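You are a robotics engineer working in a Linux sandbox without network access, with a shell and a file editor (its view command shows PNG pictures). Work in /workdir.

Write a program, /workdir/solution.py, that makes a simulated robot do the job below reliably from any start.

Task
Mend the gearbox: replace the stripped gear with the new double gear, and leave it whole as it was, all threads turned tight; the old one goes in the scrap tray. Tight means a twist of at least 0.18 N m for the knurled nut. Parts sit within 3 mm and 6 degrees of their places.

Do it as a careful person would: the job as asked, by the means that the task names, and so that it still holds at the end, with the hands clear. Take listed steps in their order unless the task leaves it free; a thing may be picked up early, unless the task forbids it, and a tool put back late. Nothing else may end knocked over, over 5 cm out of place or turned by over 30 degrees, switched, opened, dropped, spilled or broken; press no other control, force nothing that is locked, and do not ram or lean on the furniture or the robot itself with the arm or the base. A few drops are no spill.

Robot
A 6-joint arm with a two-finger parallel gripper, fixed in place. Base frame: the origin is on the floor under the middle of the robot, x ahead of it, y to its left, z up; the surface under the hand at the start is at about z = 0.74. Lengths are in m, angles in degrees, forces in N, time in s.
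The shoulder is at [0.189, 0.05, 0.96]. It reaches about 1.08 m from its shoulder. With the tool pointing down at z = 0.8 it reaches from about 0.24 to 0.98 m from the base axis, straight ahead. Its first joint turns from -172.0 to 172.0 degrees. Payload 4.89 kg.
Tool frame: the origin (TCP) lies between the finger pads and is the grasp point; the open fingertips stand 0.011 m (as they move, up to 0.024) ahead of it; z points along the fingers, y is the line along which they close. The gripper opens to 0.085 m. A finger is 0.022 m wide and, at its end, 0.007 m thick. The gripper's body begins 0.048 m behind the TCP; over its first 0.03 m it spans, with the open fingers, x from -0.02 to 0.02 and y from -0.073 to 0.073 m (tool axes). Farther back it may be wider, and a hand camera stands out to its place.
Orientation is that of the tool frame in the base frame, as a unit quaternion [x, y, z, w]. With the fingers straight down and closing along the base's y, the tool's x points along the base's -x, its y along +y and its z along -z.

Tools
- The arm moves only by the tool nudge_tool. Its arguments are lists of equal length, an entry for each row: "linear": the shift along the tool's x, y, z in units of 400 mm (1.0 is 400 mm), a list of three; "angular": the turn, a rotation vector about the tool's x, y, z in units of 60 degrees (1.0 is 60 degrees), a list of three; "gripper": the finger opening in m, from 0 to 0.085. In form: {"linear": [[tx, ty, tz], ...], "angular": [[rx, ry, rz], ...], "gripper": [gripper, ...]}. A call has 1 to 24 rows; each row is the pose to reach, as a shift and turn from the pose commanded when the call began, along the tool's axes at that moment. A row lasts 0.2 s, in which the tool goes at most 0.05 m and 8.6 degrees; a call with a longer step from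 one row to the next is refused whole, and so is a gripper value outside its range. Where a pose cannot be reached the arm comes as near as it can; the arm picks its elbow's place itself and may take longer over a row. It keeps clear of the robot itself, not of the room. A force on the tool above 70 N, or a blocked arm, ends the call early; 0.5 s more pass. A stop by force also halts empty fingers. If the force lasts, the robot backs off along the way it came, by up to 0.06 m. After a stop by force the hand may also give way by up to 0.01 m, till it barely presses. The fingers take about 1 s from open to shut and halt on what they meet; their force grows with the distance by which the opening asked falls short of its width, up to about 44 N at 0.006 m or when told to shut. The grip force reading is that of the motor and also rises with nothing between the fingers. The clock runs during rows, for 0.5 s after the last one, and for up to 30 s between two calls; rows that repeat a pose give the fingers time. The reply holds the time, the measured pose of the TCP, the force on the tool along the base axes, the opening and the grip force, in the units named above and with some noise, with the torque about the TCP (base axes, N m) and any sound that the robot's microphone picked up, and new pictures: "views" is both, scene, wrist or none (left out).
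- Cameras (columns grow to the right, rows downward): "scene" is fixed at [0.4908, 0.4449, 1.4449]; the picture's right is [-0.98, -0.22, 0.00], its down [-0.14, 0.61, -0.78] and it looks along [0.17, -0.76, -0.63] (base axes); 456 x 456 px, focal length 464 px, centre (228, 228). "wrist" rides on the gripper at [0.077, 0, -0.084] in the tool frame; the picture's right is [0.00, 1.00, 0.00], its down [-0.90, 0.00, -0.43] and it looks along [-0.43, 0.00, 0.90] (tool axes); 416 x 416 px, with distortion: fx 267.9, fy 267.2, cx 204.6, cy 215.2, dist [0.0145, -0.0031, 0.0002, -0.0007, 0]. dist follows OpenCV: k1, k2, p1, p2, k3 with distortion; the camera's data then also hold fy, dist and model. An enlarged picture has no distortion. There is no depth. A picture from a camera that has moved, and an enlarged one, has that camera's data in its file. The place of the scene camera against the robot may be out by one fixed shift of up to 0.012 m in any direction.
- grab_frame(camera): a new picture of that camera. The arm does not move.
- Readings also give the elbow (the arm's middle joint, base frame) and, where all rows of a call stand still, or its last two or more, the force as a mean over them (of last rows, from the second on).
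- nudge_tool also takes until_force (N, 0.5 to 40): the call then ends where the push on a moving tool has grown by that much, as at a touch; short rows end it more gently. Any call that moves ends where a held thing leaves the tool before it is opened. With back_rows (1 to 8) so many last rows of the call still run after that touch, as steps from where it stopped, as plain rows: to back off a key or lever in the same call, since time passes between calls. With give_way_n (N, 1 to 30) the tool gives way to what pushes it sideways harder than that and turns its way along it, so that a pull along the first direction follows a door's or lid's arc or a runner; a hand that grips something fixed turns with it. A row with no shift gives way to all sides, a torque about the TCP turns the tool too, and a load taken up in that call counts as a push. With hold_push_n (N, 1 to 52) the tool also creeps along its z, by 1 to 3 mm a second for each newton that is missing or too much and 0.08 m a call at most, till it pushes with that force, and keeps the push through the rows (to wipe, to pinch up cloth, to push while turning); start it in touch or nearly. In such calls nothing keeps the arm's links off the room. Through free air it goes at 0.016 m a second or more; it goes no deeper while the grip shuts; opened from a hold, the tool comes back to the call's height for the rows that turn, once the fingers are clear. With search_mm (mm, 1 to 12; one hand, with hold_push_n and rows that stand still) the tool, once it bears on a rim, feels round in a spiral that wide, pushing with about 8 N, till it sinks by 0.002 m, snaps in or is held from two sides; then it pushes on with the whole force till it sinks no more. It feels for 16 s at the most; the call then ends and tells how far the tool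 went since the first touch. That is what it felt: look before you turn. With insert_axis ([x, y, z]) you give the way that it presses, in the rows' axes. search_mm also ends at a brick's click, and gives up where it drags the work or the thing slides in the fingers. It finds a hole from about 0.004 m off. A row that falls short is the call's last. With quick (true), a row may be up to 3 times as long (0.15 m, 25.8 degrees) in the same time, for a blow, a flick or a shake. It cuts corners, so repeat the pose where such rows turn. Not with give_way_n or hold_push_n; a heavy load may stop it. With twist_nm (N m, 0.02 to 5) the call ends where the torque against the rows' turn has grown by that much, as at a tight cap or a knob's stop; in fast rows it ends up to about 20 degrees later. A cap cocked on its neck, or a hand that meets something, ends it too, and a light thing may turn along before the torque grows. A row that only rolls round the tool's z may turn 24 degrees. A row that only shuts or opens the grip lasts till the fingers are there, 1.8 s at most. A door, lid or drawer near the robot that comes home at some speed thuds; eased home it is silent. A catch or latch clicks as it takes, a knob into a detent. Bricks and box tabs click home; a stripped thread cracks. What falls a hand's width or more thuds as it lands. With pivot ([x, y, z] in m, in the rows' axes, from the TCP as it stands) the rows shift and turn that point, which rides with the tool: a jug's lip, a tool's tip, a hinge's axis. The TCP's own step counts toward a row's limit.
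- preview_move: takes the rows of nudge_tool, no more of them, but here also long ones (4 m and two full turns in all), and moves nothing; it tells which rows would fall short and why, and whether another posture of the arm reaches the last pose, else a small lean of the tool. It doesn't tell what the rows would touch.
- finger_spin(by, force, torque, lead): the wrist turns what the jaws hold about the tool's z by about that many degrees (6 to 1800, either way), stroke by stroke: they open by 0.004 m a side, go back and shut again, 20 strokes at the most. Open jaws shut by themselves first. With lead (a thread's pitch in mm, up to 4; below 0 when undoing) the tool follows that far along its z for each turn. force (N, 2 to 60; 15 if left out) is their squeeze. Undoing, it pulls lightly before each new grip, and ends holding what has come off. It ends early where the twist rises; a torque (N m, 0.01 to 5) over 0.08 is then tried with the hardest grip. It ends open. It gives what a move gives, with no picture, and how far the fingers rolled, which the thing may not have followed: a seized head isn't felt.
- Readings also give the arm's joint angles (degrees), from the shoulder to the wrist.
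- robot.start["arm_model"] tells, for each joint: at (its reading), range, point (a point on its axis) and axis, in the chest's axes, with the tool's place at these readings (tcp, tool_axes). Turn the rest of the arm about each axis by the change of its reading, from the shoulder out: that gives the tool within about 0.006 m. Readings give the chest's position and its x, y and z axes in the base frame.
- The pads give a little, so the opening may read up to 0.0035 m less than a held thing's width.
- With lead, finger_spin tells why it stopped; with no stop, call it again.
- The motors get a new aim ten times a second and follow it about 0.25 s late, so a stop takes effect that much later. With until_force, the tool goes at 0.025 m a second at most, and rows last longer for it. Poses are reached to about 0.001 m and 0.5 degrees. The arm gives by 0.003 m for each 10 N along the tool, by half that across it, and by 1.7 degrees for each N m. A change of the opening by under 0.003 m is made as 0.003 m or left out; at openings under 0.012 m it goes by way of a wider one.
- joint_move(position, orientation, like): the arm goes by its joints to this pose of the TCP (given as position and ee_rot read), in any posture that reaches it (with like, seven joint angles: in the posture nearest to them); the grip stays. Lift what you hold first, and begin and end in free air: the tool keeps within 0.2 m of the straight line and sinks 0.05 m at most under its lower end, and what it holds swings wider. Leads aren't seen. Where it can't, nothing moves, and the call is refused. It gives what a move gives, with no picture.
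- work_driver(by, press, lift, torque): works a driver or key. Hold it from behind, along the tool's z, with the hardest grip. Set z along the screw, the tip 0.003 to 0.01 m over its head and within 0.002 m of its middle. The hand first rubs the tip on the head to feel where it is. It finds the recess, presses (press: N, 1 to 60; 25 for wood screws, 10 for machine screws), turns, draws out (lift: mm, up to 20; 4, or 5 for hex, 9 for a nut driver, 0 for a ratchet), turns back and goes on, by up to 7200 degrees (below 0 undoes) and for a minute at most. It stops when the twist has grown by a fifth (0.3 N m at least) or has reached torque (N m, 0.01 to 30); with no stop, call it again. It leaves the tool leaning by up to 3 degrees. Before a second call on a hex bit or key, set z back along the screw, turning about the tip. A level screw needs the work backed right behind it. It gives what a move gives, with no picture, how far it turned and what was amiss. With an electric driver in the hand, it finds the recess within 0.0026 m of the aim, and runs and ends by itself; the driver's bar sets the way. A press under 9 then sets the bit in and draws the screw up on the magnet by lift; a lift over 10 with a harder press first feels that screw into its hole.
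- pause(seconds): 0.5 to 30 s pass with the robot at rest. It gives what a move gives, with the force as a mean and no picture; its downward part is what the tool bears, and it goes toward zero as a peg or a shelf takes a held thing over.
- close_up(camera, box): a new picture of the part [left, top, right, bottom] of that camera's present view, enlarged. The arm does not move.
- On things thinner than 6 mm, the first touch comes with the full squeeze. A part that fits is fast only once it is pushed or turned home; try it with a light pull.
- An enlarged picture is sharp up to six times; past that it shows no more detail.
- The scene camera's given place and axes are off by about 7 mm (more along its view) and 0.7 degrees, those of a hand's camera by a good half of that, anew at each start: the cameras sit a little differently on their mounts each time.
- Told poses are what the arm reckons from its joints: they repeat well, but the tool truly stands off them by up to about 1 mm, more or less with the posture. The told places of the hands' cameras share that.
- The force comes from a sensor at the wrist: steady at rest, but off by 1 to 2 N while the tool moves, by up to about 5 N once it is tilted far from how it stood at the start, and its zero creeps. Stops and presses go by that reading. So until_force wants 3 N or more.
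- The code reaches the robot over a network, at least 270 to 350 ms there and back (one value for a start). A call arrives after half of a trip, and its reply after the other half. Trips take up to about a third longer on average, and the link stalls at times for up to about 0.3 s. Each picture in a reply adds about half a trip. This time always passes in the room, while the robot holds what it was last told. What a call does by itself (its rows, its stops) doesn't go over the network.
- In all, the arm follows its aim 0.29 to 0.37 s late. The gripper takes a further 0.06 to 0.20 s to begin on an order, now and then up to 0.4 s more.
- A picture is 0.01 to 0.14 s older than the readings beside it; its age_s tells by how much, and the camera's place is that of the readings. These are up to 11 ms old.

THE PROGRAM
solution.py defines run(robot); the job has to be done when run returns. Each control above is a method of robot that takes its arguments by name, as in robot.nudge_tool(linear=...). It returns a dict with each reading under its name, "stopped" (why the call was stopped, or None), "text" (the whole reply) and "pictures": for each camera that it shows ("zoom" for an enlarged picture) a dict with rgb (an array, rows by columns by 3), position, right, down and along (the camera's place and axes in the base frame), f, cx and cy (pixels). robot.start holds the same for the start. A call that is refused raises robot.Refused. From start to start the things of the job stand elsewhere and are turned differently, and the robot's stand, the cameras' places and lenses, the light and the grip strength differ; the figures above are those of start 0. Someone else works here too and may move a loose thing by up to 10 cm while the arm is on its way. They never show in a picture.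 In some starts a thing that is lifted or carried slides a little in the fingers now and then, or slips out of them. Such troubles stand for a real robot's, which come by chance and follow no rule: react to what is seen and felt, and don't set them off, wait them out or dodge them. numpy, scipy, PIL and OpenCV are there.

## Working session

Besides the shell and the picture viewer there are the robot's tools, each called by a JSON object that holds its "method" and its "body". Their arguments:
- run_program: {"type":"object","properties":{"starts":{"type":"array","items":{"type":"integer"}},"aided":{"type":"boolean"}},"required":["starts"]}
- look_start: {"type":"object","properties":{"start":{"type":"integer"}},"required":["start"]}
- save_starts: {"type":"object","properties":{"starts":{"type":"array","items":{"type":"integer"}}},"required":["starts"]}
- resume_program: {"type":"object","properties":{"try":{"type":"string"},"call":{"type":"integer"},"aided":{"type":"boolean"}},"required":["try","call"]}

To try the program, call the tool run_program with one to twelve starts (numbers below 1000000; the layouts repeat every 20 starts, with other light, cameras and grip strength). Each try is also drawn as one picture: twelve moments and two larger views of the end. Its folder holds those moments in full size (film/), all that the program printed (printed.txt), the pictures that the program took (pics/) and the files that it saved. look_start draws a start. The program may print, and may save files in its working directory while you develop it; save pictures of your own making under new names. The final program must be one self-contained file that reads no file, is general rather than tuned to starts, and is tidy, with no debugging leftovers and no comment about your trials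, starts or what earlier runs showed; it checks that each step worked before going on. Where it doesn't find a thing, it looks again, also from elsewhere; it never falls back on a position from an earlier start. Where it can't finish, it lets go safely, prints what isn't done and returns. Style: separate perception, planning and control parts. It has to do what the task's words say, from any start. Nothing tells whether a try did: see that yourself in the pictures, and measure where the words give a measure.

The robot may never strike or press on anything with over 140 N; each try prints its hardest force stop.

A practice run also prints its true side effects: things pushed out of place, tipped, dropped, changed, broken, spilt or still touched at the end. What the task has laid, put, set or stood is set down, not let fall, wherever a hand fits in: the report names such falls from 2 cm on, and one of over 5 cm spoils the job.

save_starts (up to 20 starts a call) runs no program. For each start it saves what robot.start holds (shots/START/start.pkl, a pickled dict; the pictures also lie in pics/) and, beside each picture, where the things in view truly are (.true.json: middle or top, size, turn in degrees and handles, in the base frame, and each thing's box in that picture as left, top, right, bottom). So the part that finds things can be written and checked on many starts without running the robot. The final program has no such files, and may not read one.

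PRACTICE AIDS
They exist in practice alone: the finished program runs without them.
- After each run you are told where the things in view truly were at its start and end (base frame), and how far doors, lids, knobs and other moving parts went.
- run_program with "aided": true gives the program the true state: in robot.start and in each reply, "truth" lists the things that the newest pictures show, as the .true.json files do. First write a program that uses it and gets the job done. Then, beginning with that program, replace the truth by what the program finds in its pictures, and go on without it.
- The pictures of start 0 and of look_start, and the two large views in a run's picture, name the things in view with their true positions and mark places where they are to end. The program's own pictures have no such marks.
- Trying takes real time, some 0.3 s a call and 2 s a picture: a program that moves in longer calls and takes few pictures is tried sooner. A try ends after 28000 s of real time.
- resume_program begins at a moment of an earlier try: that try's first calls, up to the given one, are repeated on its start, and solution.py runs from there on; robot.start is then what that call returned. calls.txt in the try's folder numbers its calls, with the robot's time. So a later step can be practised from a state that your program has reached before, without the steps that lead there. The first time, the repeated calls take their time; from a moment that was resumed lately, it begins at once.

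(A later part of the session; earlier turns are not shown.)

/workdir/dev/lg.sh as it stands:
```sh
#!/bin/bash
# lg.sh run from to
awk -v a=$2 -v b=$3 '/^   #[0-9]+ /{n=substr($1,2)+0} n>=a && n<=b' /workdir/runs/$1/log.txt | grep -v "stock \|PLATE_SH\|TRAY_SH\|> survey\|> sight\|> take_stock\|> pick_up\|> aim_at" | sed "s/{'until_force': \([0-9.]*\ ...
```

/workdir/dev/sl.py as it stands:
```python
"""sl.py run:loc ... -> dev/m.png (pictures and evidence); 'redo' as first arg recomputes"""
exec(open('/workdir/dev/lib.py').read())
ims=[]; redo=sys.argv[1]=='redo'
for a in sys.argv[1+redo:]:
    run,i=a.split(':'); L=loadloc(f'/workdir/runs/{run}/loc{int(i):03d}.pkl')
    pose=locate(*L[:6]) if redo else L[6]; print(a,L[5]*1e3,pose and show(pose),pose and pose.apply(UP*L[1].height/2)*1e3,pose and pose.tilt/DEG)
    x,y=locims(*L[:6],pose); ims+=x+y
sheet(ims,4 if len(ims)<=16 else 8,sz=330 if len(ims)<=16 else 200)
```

View /workdir/dev/m.png

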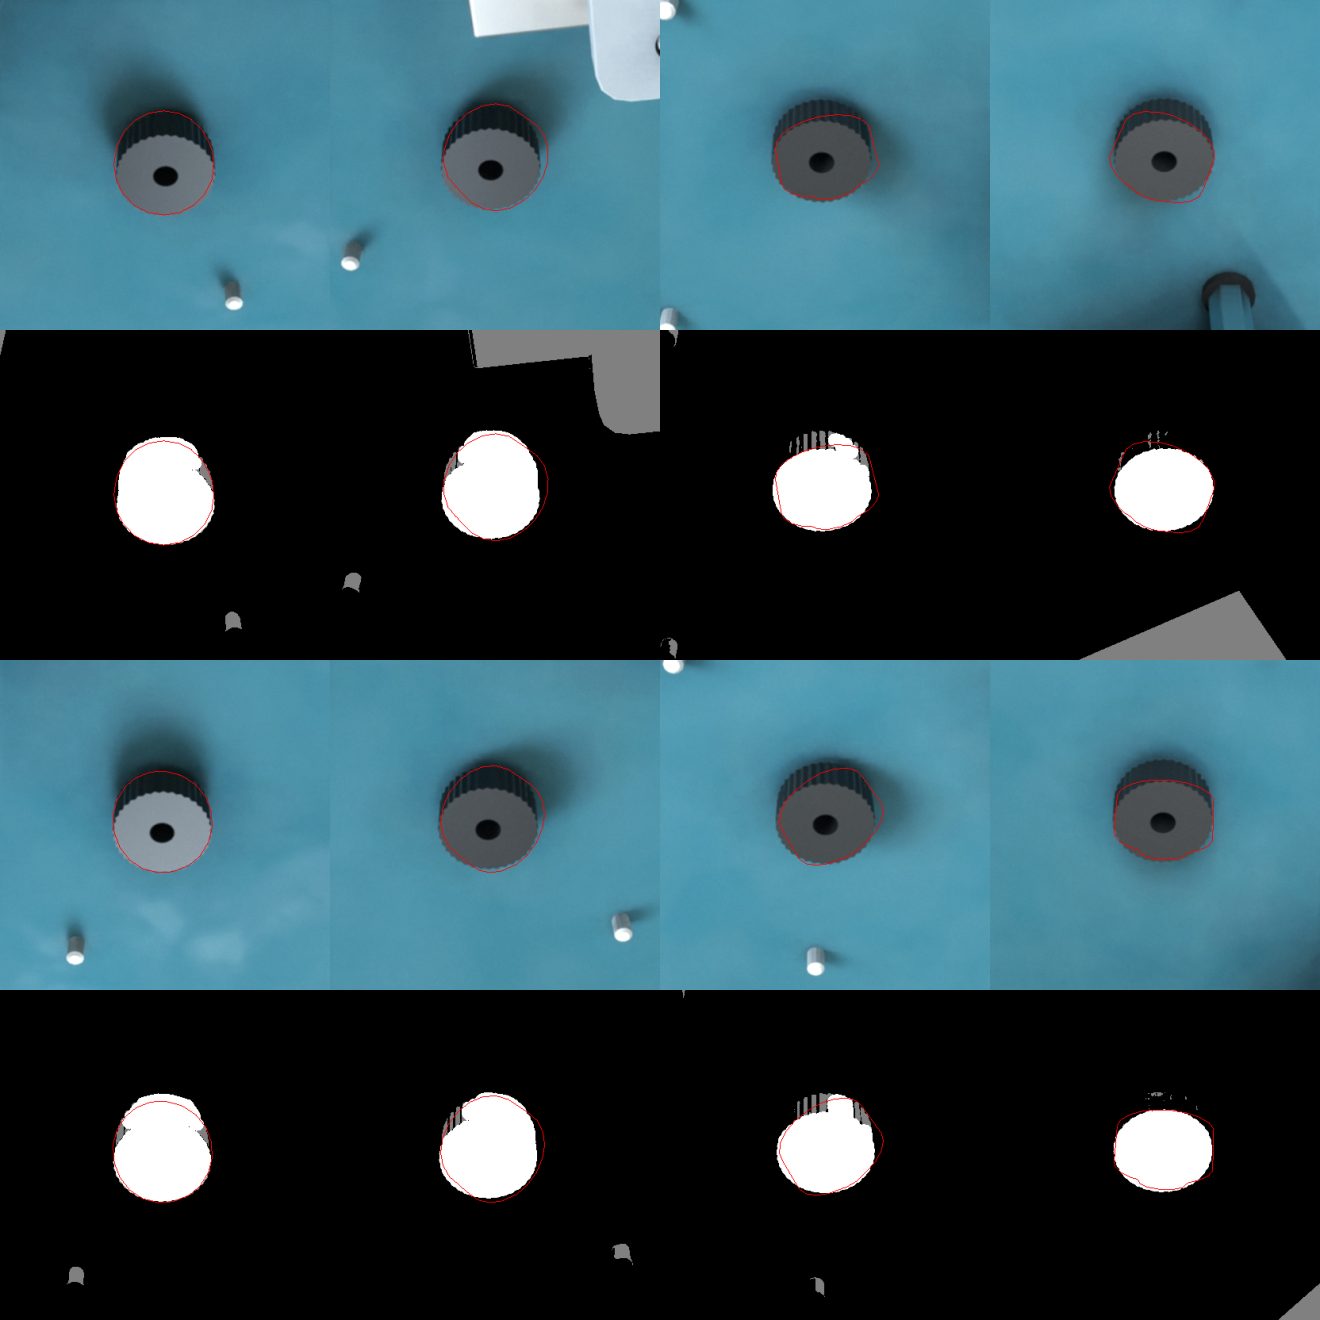

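```bash
cd /workdir && dev/lg.sh 026_start31 318 600 190 | grep "loc[0-9]\|Setback\|grasp \|held \|TRUE knurled\|> \(set_down\|put_on\|shove\)\| u10\| u5" | head -90; python3 dev/sl.py $(grep -o "loc[0-9]* #[0-9]* NUT" runs/026_start31/log.txt | sed 's/loc\([0-9]*\).*/026_start31:\1/' | sed -n '2p;4p')
```

```text
 TRUE knurled nut (0.584, -0.427, 0.831) -159.0 0 rel [-1. 0. 19.]
 TRUE knurled nut (0.584, -0.427, 0.829) -158.0 0 rel [-1. 1. 20.]
 TRUE knurled nut (0.584, -0.427, 0.827) -158.0 0 rel [-0. 1. 20.]
 TRUE knurled nut (0.584, -0.427, 0.825) -93.0 0 rel [-0. -0. 20.]
 > put_on knurled nut
 grasp [ 775.1 -533.28 775.6 ] yaw -165.00 tilt 179.0 to -165 slant 1 w 26 [ 4.77 -0. -29.63] yaw -180.00 tilt 32.0 to -180
 #335 t1407 u5.0 -> [ 775.5 -533.4 775.6] yaw-165.1 s1 F[0.6 0.9 0.7] o42.5 
Setback: the knurled nut did not come into the grip.
 loc7 #356 NUT_SHAPE near [ 577.46 -414.88 800.23] -> None mid None (2.6 s)
 loc8 #365 NUT_SHAPE near [ 768.87 -516.81 760.23] -> [ 764.97 -548.25 754.72] yaw -175.50 tilt 102.0 to 5 mid [ 771.8 -547.71 753.27] (2.5 s)
 > put_on knurled nut
 grasp [ 774.51 -547.5 774.84] yaw -175.50 tilt 178.0 to -175 slant 2 w 26 [ 8.86 -0. -20.44] yaw -0.00 tilt 100.0 to -180
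 #368 t1487 u5.0 -> [ 774.6 -547. 774.9] yaw-175.6 s2 F[0.6 0.4 0.8] o41.4 
Setback: the knurled nut did not come into the grip.
 loc9 #389 NUT_SHAPE near [ 582.67 -422.39 760.23] -> [ 578.98 -427.76 779.53] yaw -42.00 tilt 6.0 to -42 mid [ 579.52 -428.25 786.49] (2.1 s)
 > put_on knurled nut
 > shove knurled nut
Setback: the knurled nut lay where the hand could not grip it.
 loc10 #402 NUT_SHAPE near [ 783.18 -828.75 760.23] -> [ 784.67 -815.01 742.38] yaw -171.00 tilt 72.0 to 9 mid [ 791.24 -813.97 744.55] (1.7 s)
 > put_on knurled nut
 > shove knurled nut
Setback: the knurled nut lay where the hand could not grip it.
 loc11 #416 NUT_SHAPE near [ 783.22 -595.09 760.23] -> [ 768.82 -566.02 748.34] yaw 9.75 tilt 37.5 to 10 mid [ 773.02 -565.3 753.89] (2.0 s)
 > put_on knurled nut
 grasp [ 774.71 -565.01 774.47] yaw -170.25 tilt 178.5 to -170 slant 1 w 26 [ 5.29 -0. -26.28] yaw -180.00 tilt 36.0 to -180
 #419 t1611 u5.0 -> [ 774.6 -564.9 774.6] yaw-170.1 s2 F[0.6 0.5 0.6] o42.5 
Setback: the knurled nut did not come into the grip.
 loc12 #435 NUT_SHAPE near [ 781.15 -787.57 760.23] -> [ 782.69 -812.35 744.4 ] yaw -172.50 tilt 65.2 to 7 mid [ 788.99 -811.52 747.33] (1.6 s)
 > put_on knurled nut
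 > shove knurled nut
Setback: the knurled nut lay where the hand could not grip it.
 loc13 #447 NUT_SHAPE near [ 783.25 -814.64 760.23] -> [ 784.16 -815.49 741.9 ] yaw -176.25 tilt 75.0 to 4 mid [ 790.91 -815.05 743.71] (1.6 s)
 > put_on knurled nut
 > shove knurled nut
Setback: the knurled nut lay where the hand could not grip it.
 loc14 #464 NUT_SHAPE near [ 575.79 -414.95 800.23] -> None mid None (2.6 s)
 loc15 #473 NUT_SHAPE near [ 766.37 -516.13 760.23] -> [ 781.65 -545.77 748.58] yaw 2.25 tilt 63.0 to -178 mid [ 775.42 -546.01 751.76] (2.4 s)
 > put_on knurled nut
 grasp [ 768.29 -546.29 771.6 ] yaw 2.25 tilt 137.0 to 2 slant 43 w 26 [ -5.92 -0. -25.96] yaw 0.00 tilt 20.0 to -180
 #478 t1751 u5.0 -> [ 768.4 -546.4 771.1] yaw2.5 s43 F[0.3 0.3 1.6] o42.5 
Setback: the knurled nut did not come into the grip.
 loc16 #496 NUT_SHAPE near [ 781.49 -795.99 760.23] -> [ 784.72 -814.85 741.82] yaw -174.00 tilt 72.0 to 6 mid [ 791.34 -814.16 743.99] (1.8 s)
 > put_on knurled nut
 > shove knurled nut
Setback: the knurled nut lay where the hand could not grip it.
 loc17 #510 NUT_SHAPE near [ 784.84 -600.73 760.23] -> [ 770.01 -572.14 748.2 ] yaw 10.50 tilt 36.0 to 10 mid [ 774.06 -571.39 753.86] (2.3 s)
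 > put_on knurled nut
 grasp [ 775.21 -571.17 774.48] yaw -169.50 tilt 180.0 to 179 slant 0 w 26 [ 5.29 -0. -26.28] yaw -180.00 tilt 36.0 to -180
 #513 t1826 u5.0 -> [ 775.3 -571.3 774.9] yaw-169.3 s0 F[-0.1 -0.1 0.5] o42.2 
Setback: the knurled nut did not come into the grip.
 loc18 #531 NUT_SHAPE near [ 779.54 -578.87 760.23] -> [ 768.12 -550.62 746.98] yaw 8.25 tilt 39.0 to 8 mid [ 772.48 -549.99 752.42] (2.0 s)
 > put_on knurled nut
 grasp [ 774.79 -549.65 774.45] yaw -171.75 tilt 177.0 to -172 slant 3 w 26 [ 5.29 -0. -27.78] yaw -180.00 tilt 36.0 to -180
 #534 t1871 u5.0 -> [ 775.2 -549.3 774.5] yaw-171.9 s3 F[0.4 0.5 0.2] o42.2 
Setback: the knurled nut did not come into the grip.
 loc19 #555 NUT_SHAPE near [ 575.28 -414.7 800.23] -> [ 584.26 -436.76 763.74] yaw 125.25 tilt 3.0 to -55 mid [ 584.47 -437.05 770.73] (2.5 s)
 loc20 #564 NUT_SHAPE near [ 767.37 -513.69 760.23] -> [ 781.5 -543.78 749.48] yaw 0.75 tilt 60.0 to -179 mid [ 775.44 -543.86 752.98] (3.0 s)
 > put_on knurled nut
 grasp [ 773.71 -543.88 774.48] yaw -179.25 tilt 180.0 to 38 slant 0 w 26 [ -7.79 -0. -25. ] yaw -180.00 tilt 60.0 to -0
 #567 t1953 u5.0 -> [ 773.8 -544.2 774.7] yaw-179.2 s0 F[0.3 0.2 0.6] o42.5 
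Setback: the knurled nut did not come into the grip.
 loc21 #585 NUT_SHAPE near [ 769.95 -537.65 760.23] -> None mid None (2.2 s)
 loc22 #594 NUT_SHAPE near [ 781.19 -595.9 760.23] -> [ 767.92 -567.35 750.21] yaw 12.00 tilt 41.2 to 12 mid [ 772.44 -566.39 755.47] (2.1 s)
026_start31:2 [ 577.62 -415.13  800.23] None None None
026_start31:7 [ 577.46 -414.88  800.23] None None None
```

View /workdir/dev/m.png

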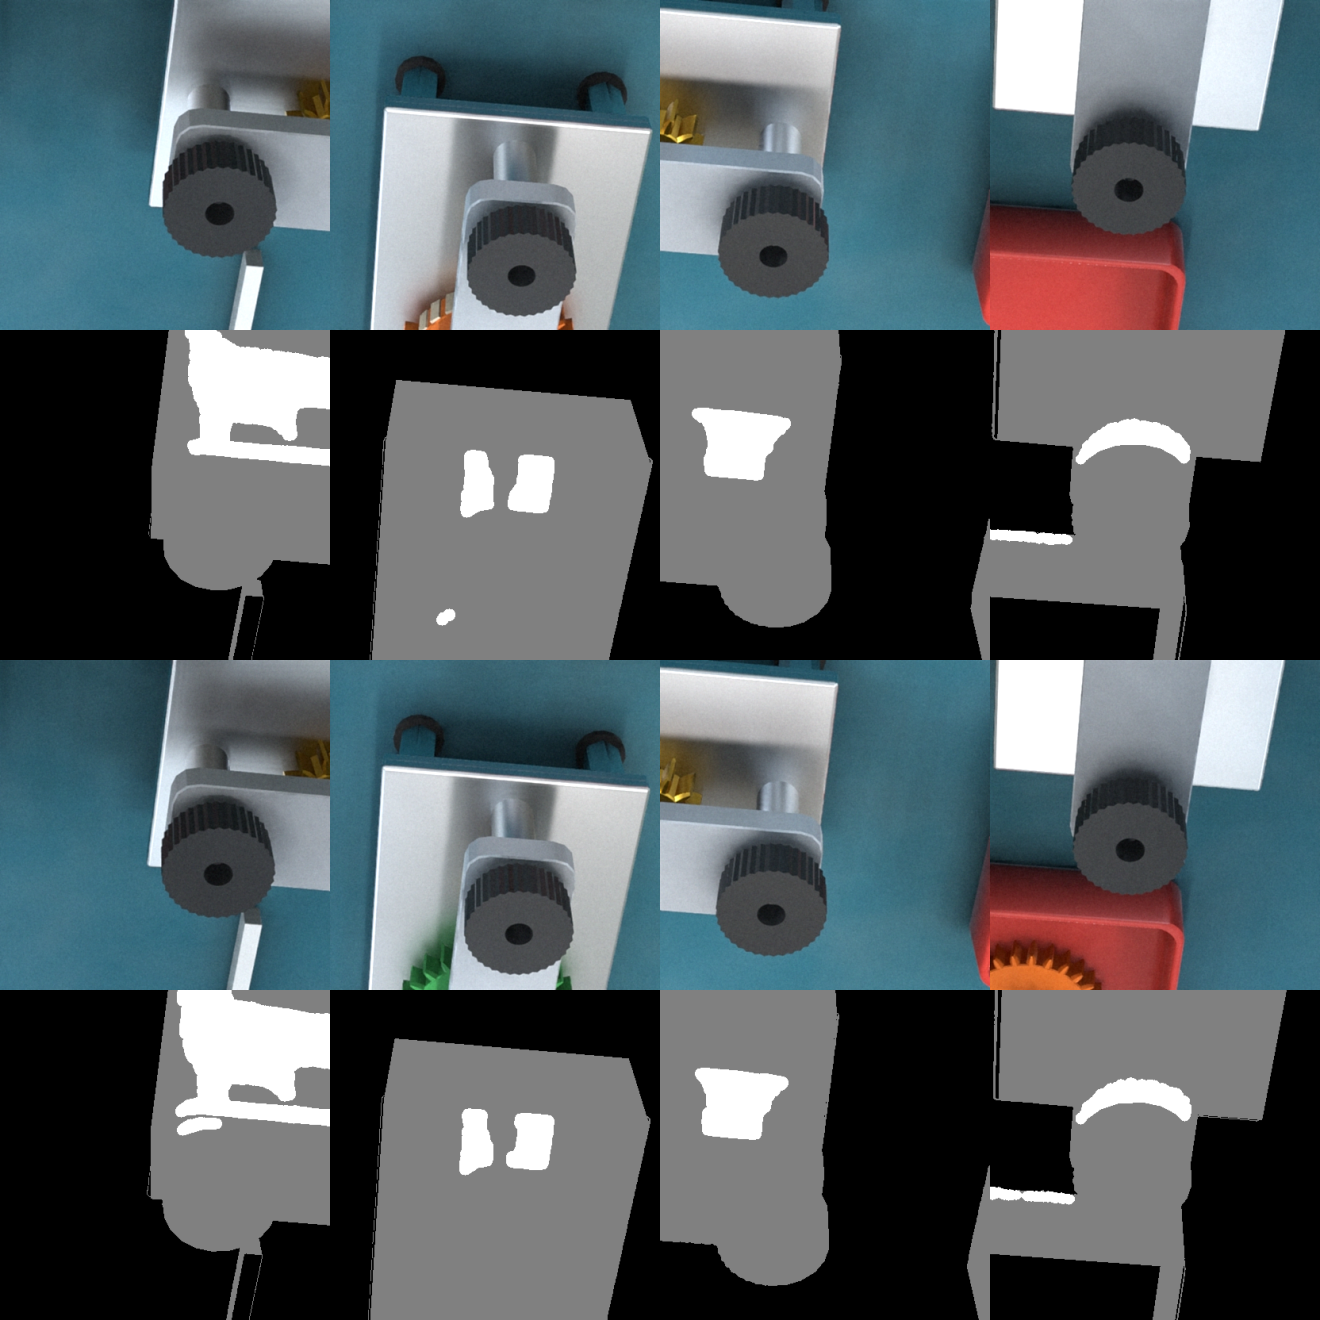

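```bash
cd /workdir && wc -l src/*.py
```

```text
  287 src/a_model.py
  505 src/b_see.py
  485 src/c_plan.py
  138 src/d_control.py
  503 src/e_job.py
 1918 total
```

```bash
cd /workdir && cat src/a_model.py
```

```text
"""Mend the gearbox: take it apart, swap the stripped gear for the new one, put it together again.

The file has five parts: geometry and part models, perception, planning, control, and the job.
Lengths are in metres and angles in radians, unless a name or a unit says otherwise.
"""
import contextlib
import itertools

import cv2
import numpy as np
from scipy.linalg import block_diag
from scipy.ndimage import map_coordinates
from scipy.optimize import least_squares
from scipy.spatial.transform import Rotation

MM = 1e-3
DEG = np.pi / 180
UP = np.array([0.0, 0.0, 1.0])


class Trouble(Exception):
    """The job cannot be finished; the message says why."""


class Setback(Trouble):
    """An attempt has failed, and may be made again after a fresh look."""


# ======================================================================================
# Geometry and part models
# ======================================================================================

class Pose:
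    """A rigid transform."""

    def __init__(self, p=(0.0, 0.0, 0.0), rot=None):
        self.p = np.array(p, float)
        self.rot = Rotation.identity() if rot is None else rot

    def __mul__(self, other):
        return Pose(self.apply(other.p), self.rot * other.rot)

    def inv(self):
        return Pose(-self.rot.inv().apply(self.p), self.rot.inv())

    def apply(self, points):
        return np.asarray(points, float) @ self.rot.as_matrix().T + self.p

    def shifted(self, shift):
        return Pose(self.p + shift, self.rot)

    def raised(self, height):
        return self.shifted(UP * height)

    def at_height(self, z):
        return self.raised(z - self.p[2])

    def varied(self, change):
        """Shifted by change[:3] and turned about its own origin by change[3:6], in outer axes."""
        return Pose(self.p + change[:3], Rotation.from_rotvec(change[3:6]) * self.rot)

    def change_to(self, other):
        return np.append(other.p - self.p, (other.rot * self.rot.inv()).as_rotvec())

    def is_near(self, other, distance, angle):
        change = self.change_to(other)
        return np.linalg.norm(change[:3]) < distance and np.linalg.norm(change[3:]) < angle

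    def turned(self, angle):
        return self.varied([0, 0, 0, 0, 0, angle])

    @property
    def yaw(self):
        x = self.rot.apply([1, 0, 0])
        return np.arctan2(x[1], x[0])

    @property
    def tilt(self):
        return np.arccos(np.clip(self.rot.apply(UP)[2], -1, 1))


def level(p, yaw=0.0):
    return Pose(p, Rotation.from_euler("z", yaw))


def wrap(angle, period=2 * np.pi):
    return (angle + period / 2) % period - period / 2


def heading(angle):
    return np.array([np.cos(angle), np.sin(angle), 0.0])


def apart(a, b):
    """Horizontal distance between two points."""
    return float(np.hypot(a[0] - b[0], a[1] - b[1]))


def beyond(pose, size, points):
    """How far points lie outside a level rectangle, seen from above; negative inside it."""
    return (np.abs(pose.inv().apply(points)[..., :2]) - size / 2).max(axis=-1)


def circle(radius, x=0.0, corners=32):
    angle = np.arange(corners) * 2 * np.pi / corners
    return np.column_stack([x + radius * np.cos(angle), radius * np.sin(angle)])


def rectangle(length, width, corner=0.0):
    outline = []
    for quarter, (sx, sy) in enumerate([(1, 1), (-1, 1), (-1, -1), (1, -1)]):
        for angle in (quarter + np.linspace(0, 1, 4 if corner else 1)) * np.pi / 2:
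            outline.append([sx * (length / 2 - corner) + corner * np.cos(angle),
                            sy * (width / 2 - corner) + corner * np.sin(angle)])
    return np.array(outline)


def toothed_wheel(teeth, bottom, top):
    """The prisms of a spur gear of module 2 mm, with one tooth along x."""
    pitch = teeth * MM
    tooth = pitch * np.array([1, 0]) + MM * np.array(
        [[-2.7, -1.25], [0, -1.1], [1.9, -0.35], [1.9, 0.35], [0, 1.1], [-2.7, 1.25]])
    prisms = [(circle(pitch - 2.5 * MM, corners=2 * teeth), bottom, top)]
    for angle in np.arange(teeth) * 2 * np.pi / teeth:
        c, s = np.cos(angle), np.sin(angle)
        prisms.append((tooth @ [[c, s], [-s, c]], bottom + 0.5 * MM, top - 0.7 * MM))
    return prisms


def stretch(outline, bottom, top):
    """The corners of an upright prism."""
    return np.vstack([np.column_stack([outline, np.full(len(outline), z)]) for z in (bottom, top)])


def edge_points(outline, z, spacing):
    """Points along a counter-clockwise outline at height z, with the outward normal at each."""
    rows = []
    for a, b in zip(outline, np.roll(outline, -1, axis=0)):
        length = np.linalg.norm(b - a)
        count = max(1, round(length / spacing))
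        for share in (np.arange(count) + 0.5) / count:
            rows.append([*(a + share * (b - a)), z, (b - a)[1] / length, (a - b)[0] / length, 0.0])
    return np.array(rows)


def spread(solids, cell):
    """Points all over convex point sets, about one to a cell."""
    points = np.vstack([np.linspace(a, b, 2 + int(np.linalg.norm(b - a) / cell))
                        for solid in solids for a, b in itertools.combinations(solid, 2)])
    corners = np.vstack(solids)
    return np.vstack([corners, points[np.unique(np.rint(points / cell), axis=0, return_index=True)[1]]])


class Shape:
    """A part as convex upright prisms, origin in the middle of its underside, holes in its top.
    `bulk` is a rougher form of it, whose first prism gives the footprint."""

    def __init__(self, prisms, period, spacing, holes=(), bulk=None):
        bulk = bulk or prisms
        self.solids = [stretch(*prism) for prism in prisms]
        self.bulk = [stretch(*prism) for prism in bulk]
        self.corners = np.vstack(self.bulk)
        self.footprint = bulk[0][0]
        self.area = cv2.contourArea(self.footprint.astype(np.float32))
        self.radius = np.linalg.norm(self.footprint, axis=1).max()
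        self.height = self.corners[:, 2].max()
        self.waist = (bulk[0][1] + bulk[0][2]) / 2      # height of the middle of its widest prism
        self.period = period        # turn after which the outline repeats; 0 for a round one
        self.oblong = period == np.pi
        self.edges = np.vstack([edge_points(outline, z, spacing)
                                for outline, bottom, top in prisms for z in {bottom, top}])
        self.rims = np.vstack([edge_points(hole[::-1], self.height, spacing) for hole in holes]
                              or [np.zeros((0, 6))])

    def surroundings(self, pose, margin):
        """Points that enclose the part with a margin."""
        length, width = np.abs(self.footprint).max(axis=0) + margin
        outline = rectangle(2 * length, 2 * width) if self.oblong else circle(length)
        return pose.apply(stretch(outline, 0, self.height))

    def upper_faces(self, pose):
        """The corners of each face of a box-like part that looks upwards."""
        up = pose.rot.inv().apply(UP)
        return [pose.apply(self.corners[along > along.max() - 1 * MM])
                for along in (self.corners * np.sign(up)).T[np.abs(up) > 0.35]]


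BIG_TEETH, SMALL_TEETH = 26, 10
BIG_PITCH, SMALL_PITCH = 2 * np.pi / BIG_TEETH, 2 * np.pi / SMALL_TEETH


def gear_shape(core, hub, height):
    """A wheel with a hub on it, whose radius is `hub` with its teeth, if any, and `core` without."""
    return Shape(toothed_wheel(BIG_TEETH, 0, 8 * MM) + [(circle(core), 8 * MM, height)],
                 BIG_PITCH, 1.2 * MM, [circle(3.25 * MM)],
                 [(circle(27 * MM, corners=24), 0, 8 * MM), (circle(hub, corners=12), 8 * MM, height)])


BOARD_SIZE = np.array([588, 328]) * MM      # of its teal face
BOARD_THICKNESS = 10 * MM
FIXTURE_HEIGHT = 10 * MM                    # of the pegs and rails on it

# Places in the gearbox: origin in the middle of the top of its plate, x towards the output gear.
PLATE_SIZE = np.array([170, 74]) * MM
PLATE_ABOVE_BOARD = 35 * MM
STUD_X = 73 * MM
STUD_TOP = 41 * MM
AXLE_TOP = 31.5 * MM
PINION_TOP = np.array([-40.0, 0, 12]) * MM
DOUBLE_SEAT = np.array([-3.7, 0, 3]) * MM
OUTPUT_SEAT = np.array([32.6, 0, 13]) * MM
BRIDGE_SEAT = np.array([0.0, 0, 25]) * MM
NUT_SEATS = [np.array([side * STUD_X, 0, 33 * MM]) for side in (1, -1)]
GEARBOX_TOP = 47 * MM
THREAD_PITCH_MM = 1.0
NUT_TURNS = 6                   # from where a nut's thread catches to its seat

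PLATE_SHAPE = Shape([(rectangle(*PLATE_SIZE), -0.5 * MM, -0.5 * MM)], np.pi, 3 * MM)
DOUBLE_SHAPE = gear_shape(7.5 * MM, 11 * MM, 20 * MM)
OUTPUT_SHAPE = gear_shape(7 * MM, 7 * MM, 26 * MM)
NUT_SHAPE = Shape([(circle(12.7 * MM, corners=64), 4 * MM, 14 * MM), (circle(6 * MM), 0, 4 * MM)],
                  0, 1.2 * MM, [circle(3.3 * MM)],
                  [(circle(12.9 * MM, corners=20), 4 * MM, 14 * MM), (circle(6.5 * MM, corners=12), 0, 4 * MM)])
BRIDGE_SHAPE = Shape([(rectangle(168 * MM, 28 * MM, 5 * MM), 0, 8 * MM)], np.pi, 1.5 * MM,
                     [circle(7.3 * MM, OUTPUT_SEAT[0]), circle(3.25 * MM, DOUBLE_SEAT[0], 16),
                      circle(3.5 * MM, STUD_X, 16), circle(3.5 * MM, -STUD_X, 16)])
TRAY_SIZE = np.array([120, 100]) * MM
TRAY_SHAPE = Shape([(rectangle(*TRAY_SIZE, 8 * MM), 0, 26 * MM)], np.pi, 3 * MM)
TRAY_FLOOR = 4 * MM
TRAY_SOLIDS = [stretch(rectangle(*TRAY_SIZE), 0, TRAY_FLOOR)] + [
    stretch(rectangle(*(TRAY_SIZE - np.abs(side) * (TRAY_SIZE - 4 * MM))) + side * (TRAY_SIZE / 2 - 2 * MM),
            0, TRAY_SHAPE.height) for side in np.array([[1, 0], [-1, 0], [0, 1], [0, -1]])]

# The fixed parts of the gearbox: what is under the plate, the plate with its pins, the motor pinion.
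GEARBOX_BASE = stretch(rectangle(*PLATE_SIZE), -PLATE_ABOVE_BOARD, -6 * MM)
GEARBOX_METAL = [stretch(rectangle(*PLATE_SIZE), -6 * MM, 0)] + [
    stretch(circle(radius, x, 12), 0, top)
    for x, shoulder, tip in ((STUD_X, BRIDGE_SEAT[2], STUD_TOP), (-STUD_X, BRIDGE_SEAT[2], STUD_TOP),
                             (OUTPUT_SEAT[0], OUTPUT_SEAT[2], AXLE_TOP), (DOUBLE_SEAT[0], DOUBLE_SEAT[2], AXLE_TOP))
    for radius, top in ((6 * MM, shoulder), (3 * MM, tip))]
MOTOR_PINION = stretch(circle(12 * MM, PINION_TOP[0], 12), 0, PINION_TOP[2])

# What may stand above the plate and hide its edges.
GEARBOX_WORKS = [stretch(rectangle(174 * MM, 30 * MM), 0, GEARBOX_TOP),
                 stretch(circle(29 * MM, DOUBLE_SEAT[0]), 0, 12 * MM),
                 stretch(circle(29 * MM, OUTPUT_SEAT[0]), 12 * MM, 22 * MM)]

# The hand, in the tool frame.
TOOL_DOWN = Rotation.from_euler("x", np.pi)     # fingers down, camera on the side of +x
FULL_OPENING = 85 * MM


def fingertip(opening):
    """How far the fingertips stand ahead of the TCP."""
    return np.interp(opening, np.array([0, 14, 26, 40, 56, 70, 85]) * MM,
                     np.array([23.6, 24.0, 23.5, 22.3, 19.5, 15.8, 10.6]) * MM)


def hand_solids(opening):
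    """Convex point sets that cover the fingers, their links and the gripper's body."""
    tip, half = fingertip(opening), opening / 2

    def slab(width, inner, outer, z):
        return [[x, y, z] for x in (-width, width) for y in (inner, outer)]

    finger = np.array(slab(11.5 * MM, half - 0.3 * MM, half + 8.5 * MM, tip + 0.5 * MM)
                      + slab(11.5 * MM, half - 0.3 * MM, half + 15 * MM, tip - 12 * MM)
                      + slab(13 * MM, half - 0.3 * MM, half + 18 * MM, tip - 40 * MM))
    link = np.array(slab(19 * MM, half, half + 20 * MM, tip - 33 * MM)
                    + slab(20 * MM, half + 20 * MM, half + 40 * MM, tip - 50 * MM)
                    + slab(20 * MM, 8 * MM, 75 * MM, -70 * MM))
    body = np.array(slab(21 * MM, -40 * MM, 40 * MM, -47 * MM) + slab(38 * MM, -45 * MM, 45 * MM, -75 * MM))
    return [finger, link, finger * [1, -1, 1], link * [1, -1, 1], body]


def hand_pose(position, yaw, lean=0.0):
    """Fingers down with the camera towards `yaw`, then the fingers swung away from it by `lean`."""
    return Pose(position, Rotation.from_euler("z", yaw) * TOOL_DOWN * Rotation.from_euler("y", -lean))


def backed_off(tool, distance):
    return tool * Pose([0, 0, -distance])


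def slant(tool):
    """How far the fingers are from pointing straight down."""
    return np.pi - tool.tilt
```

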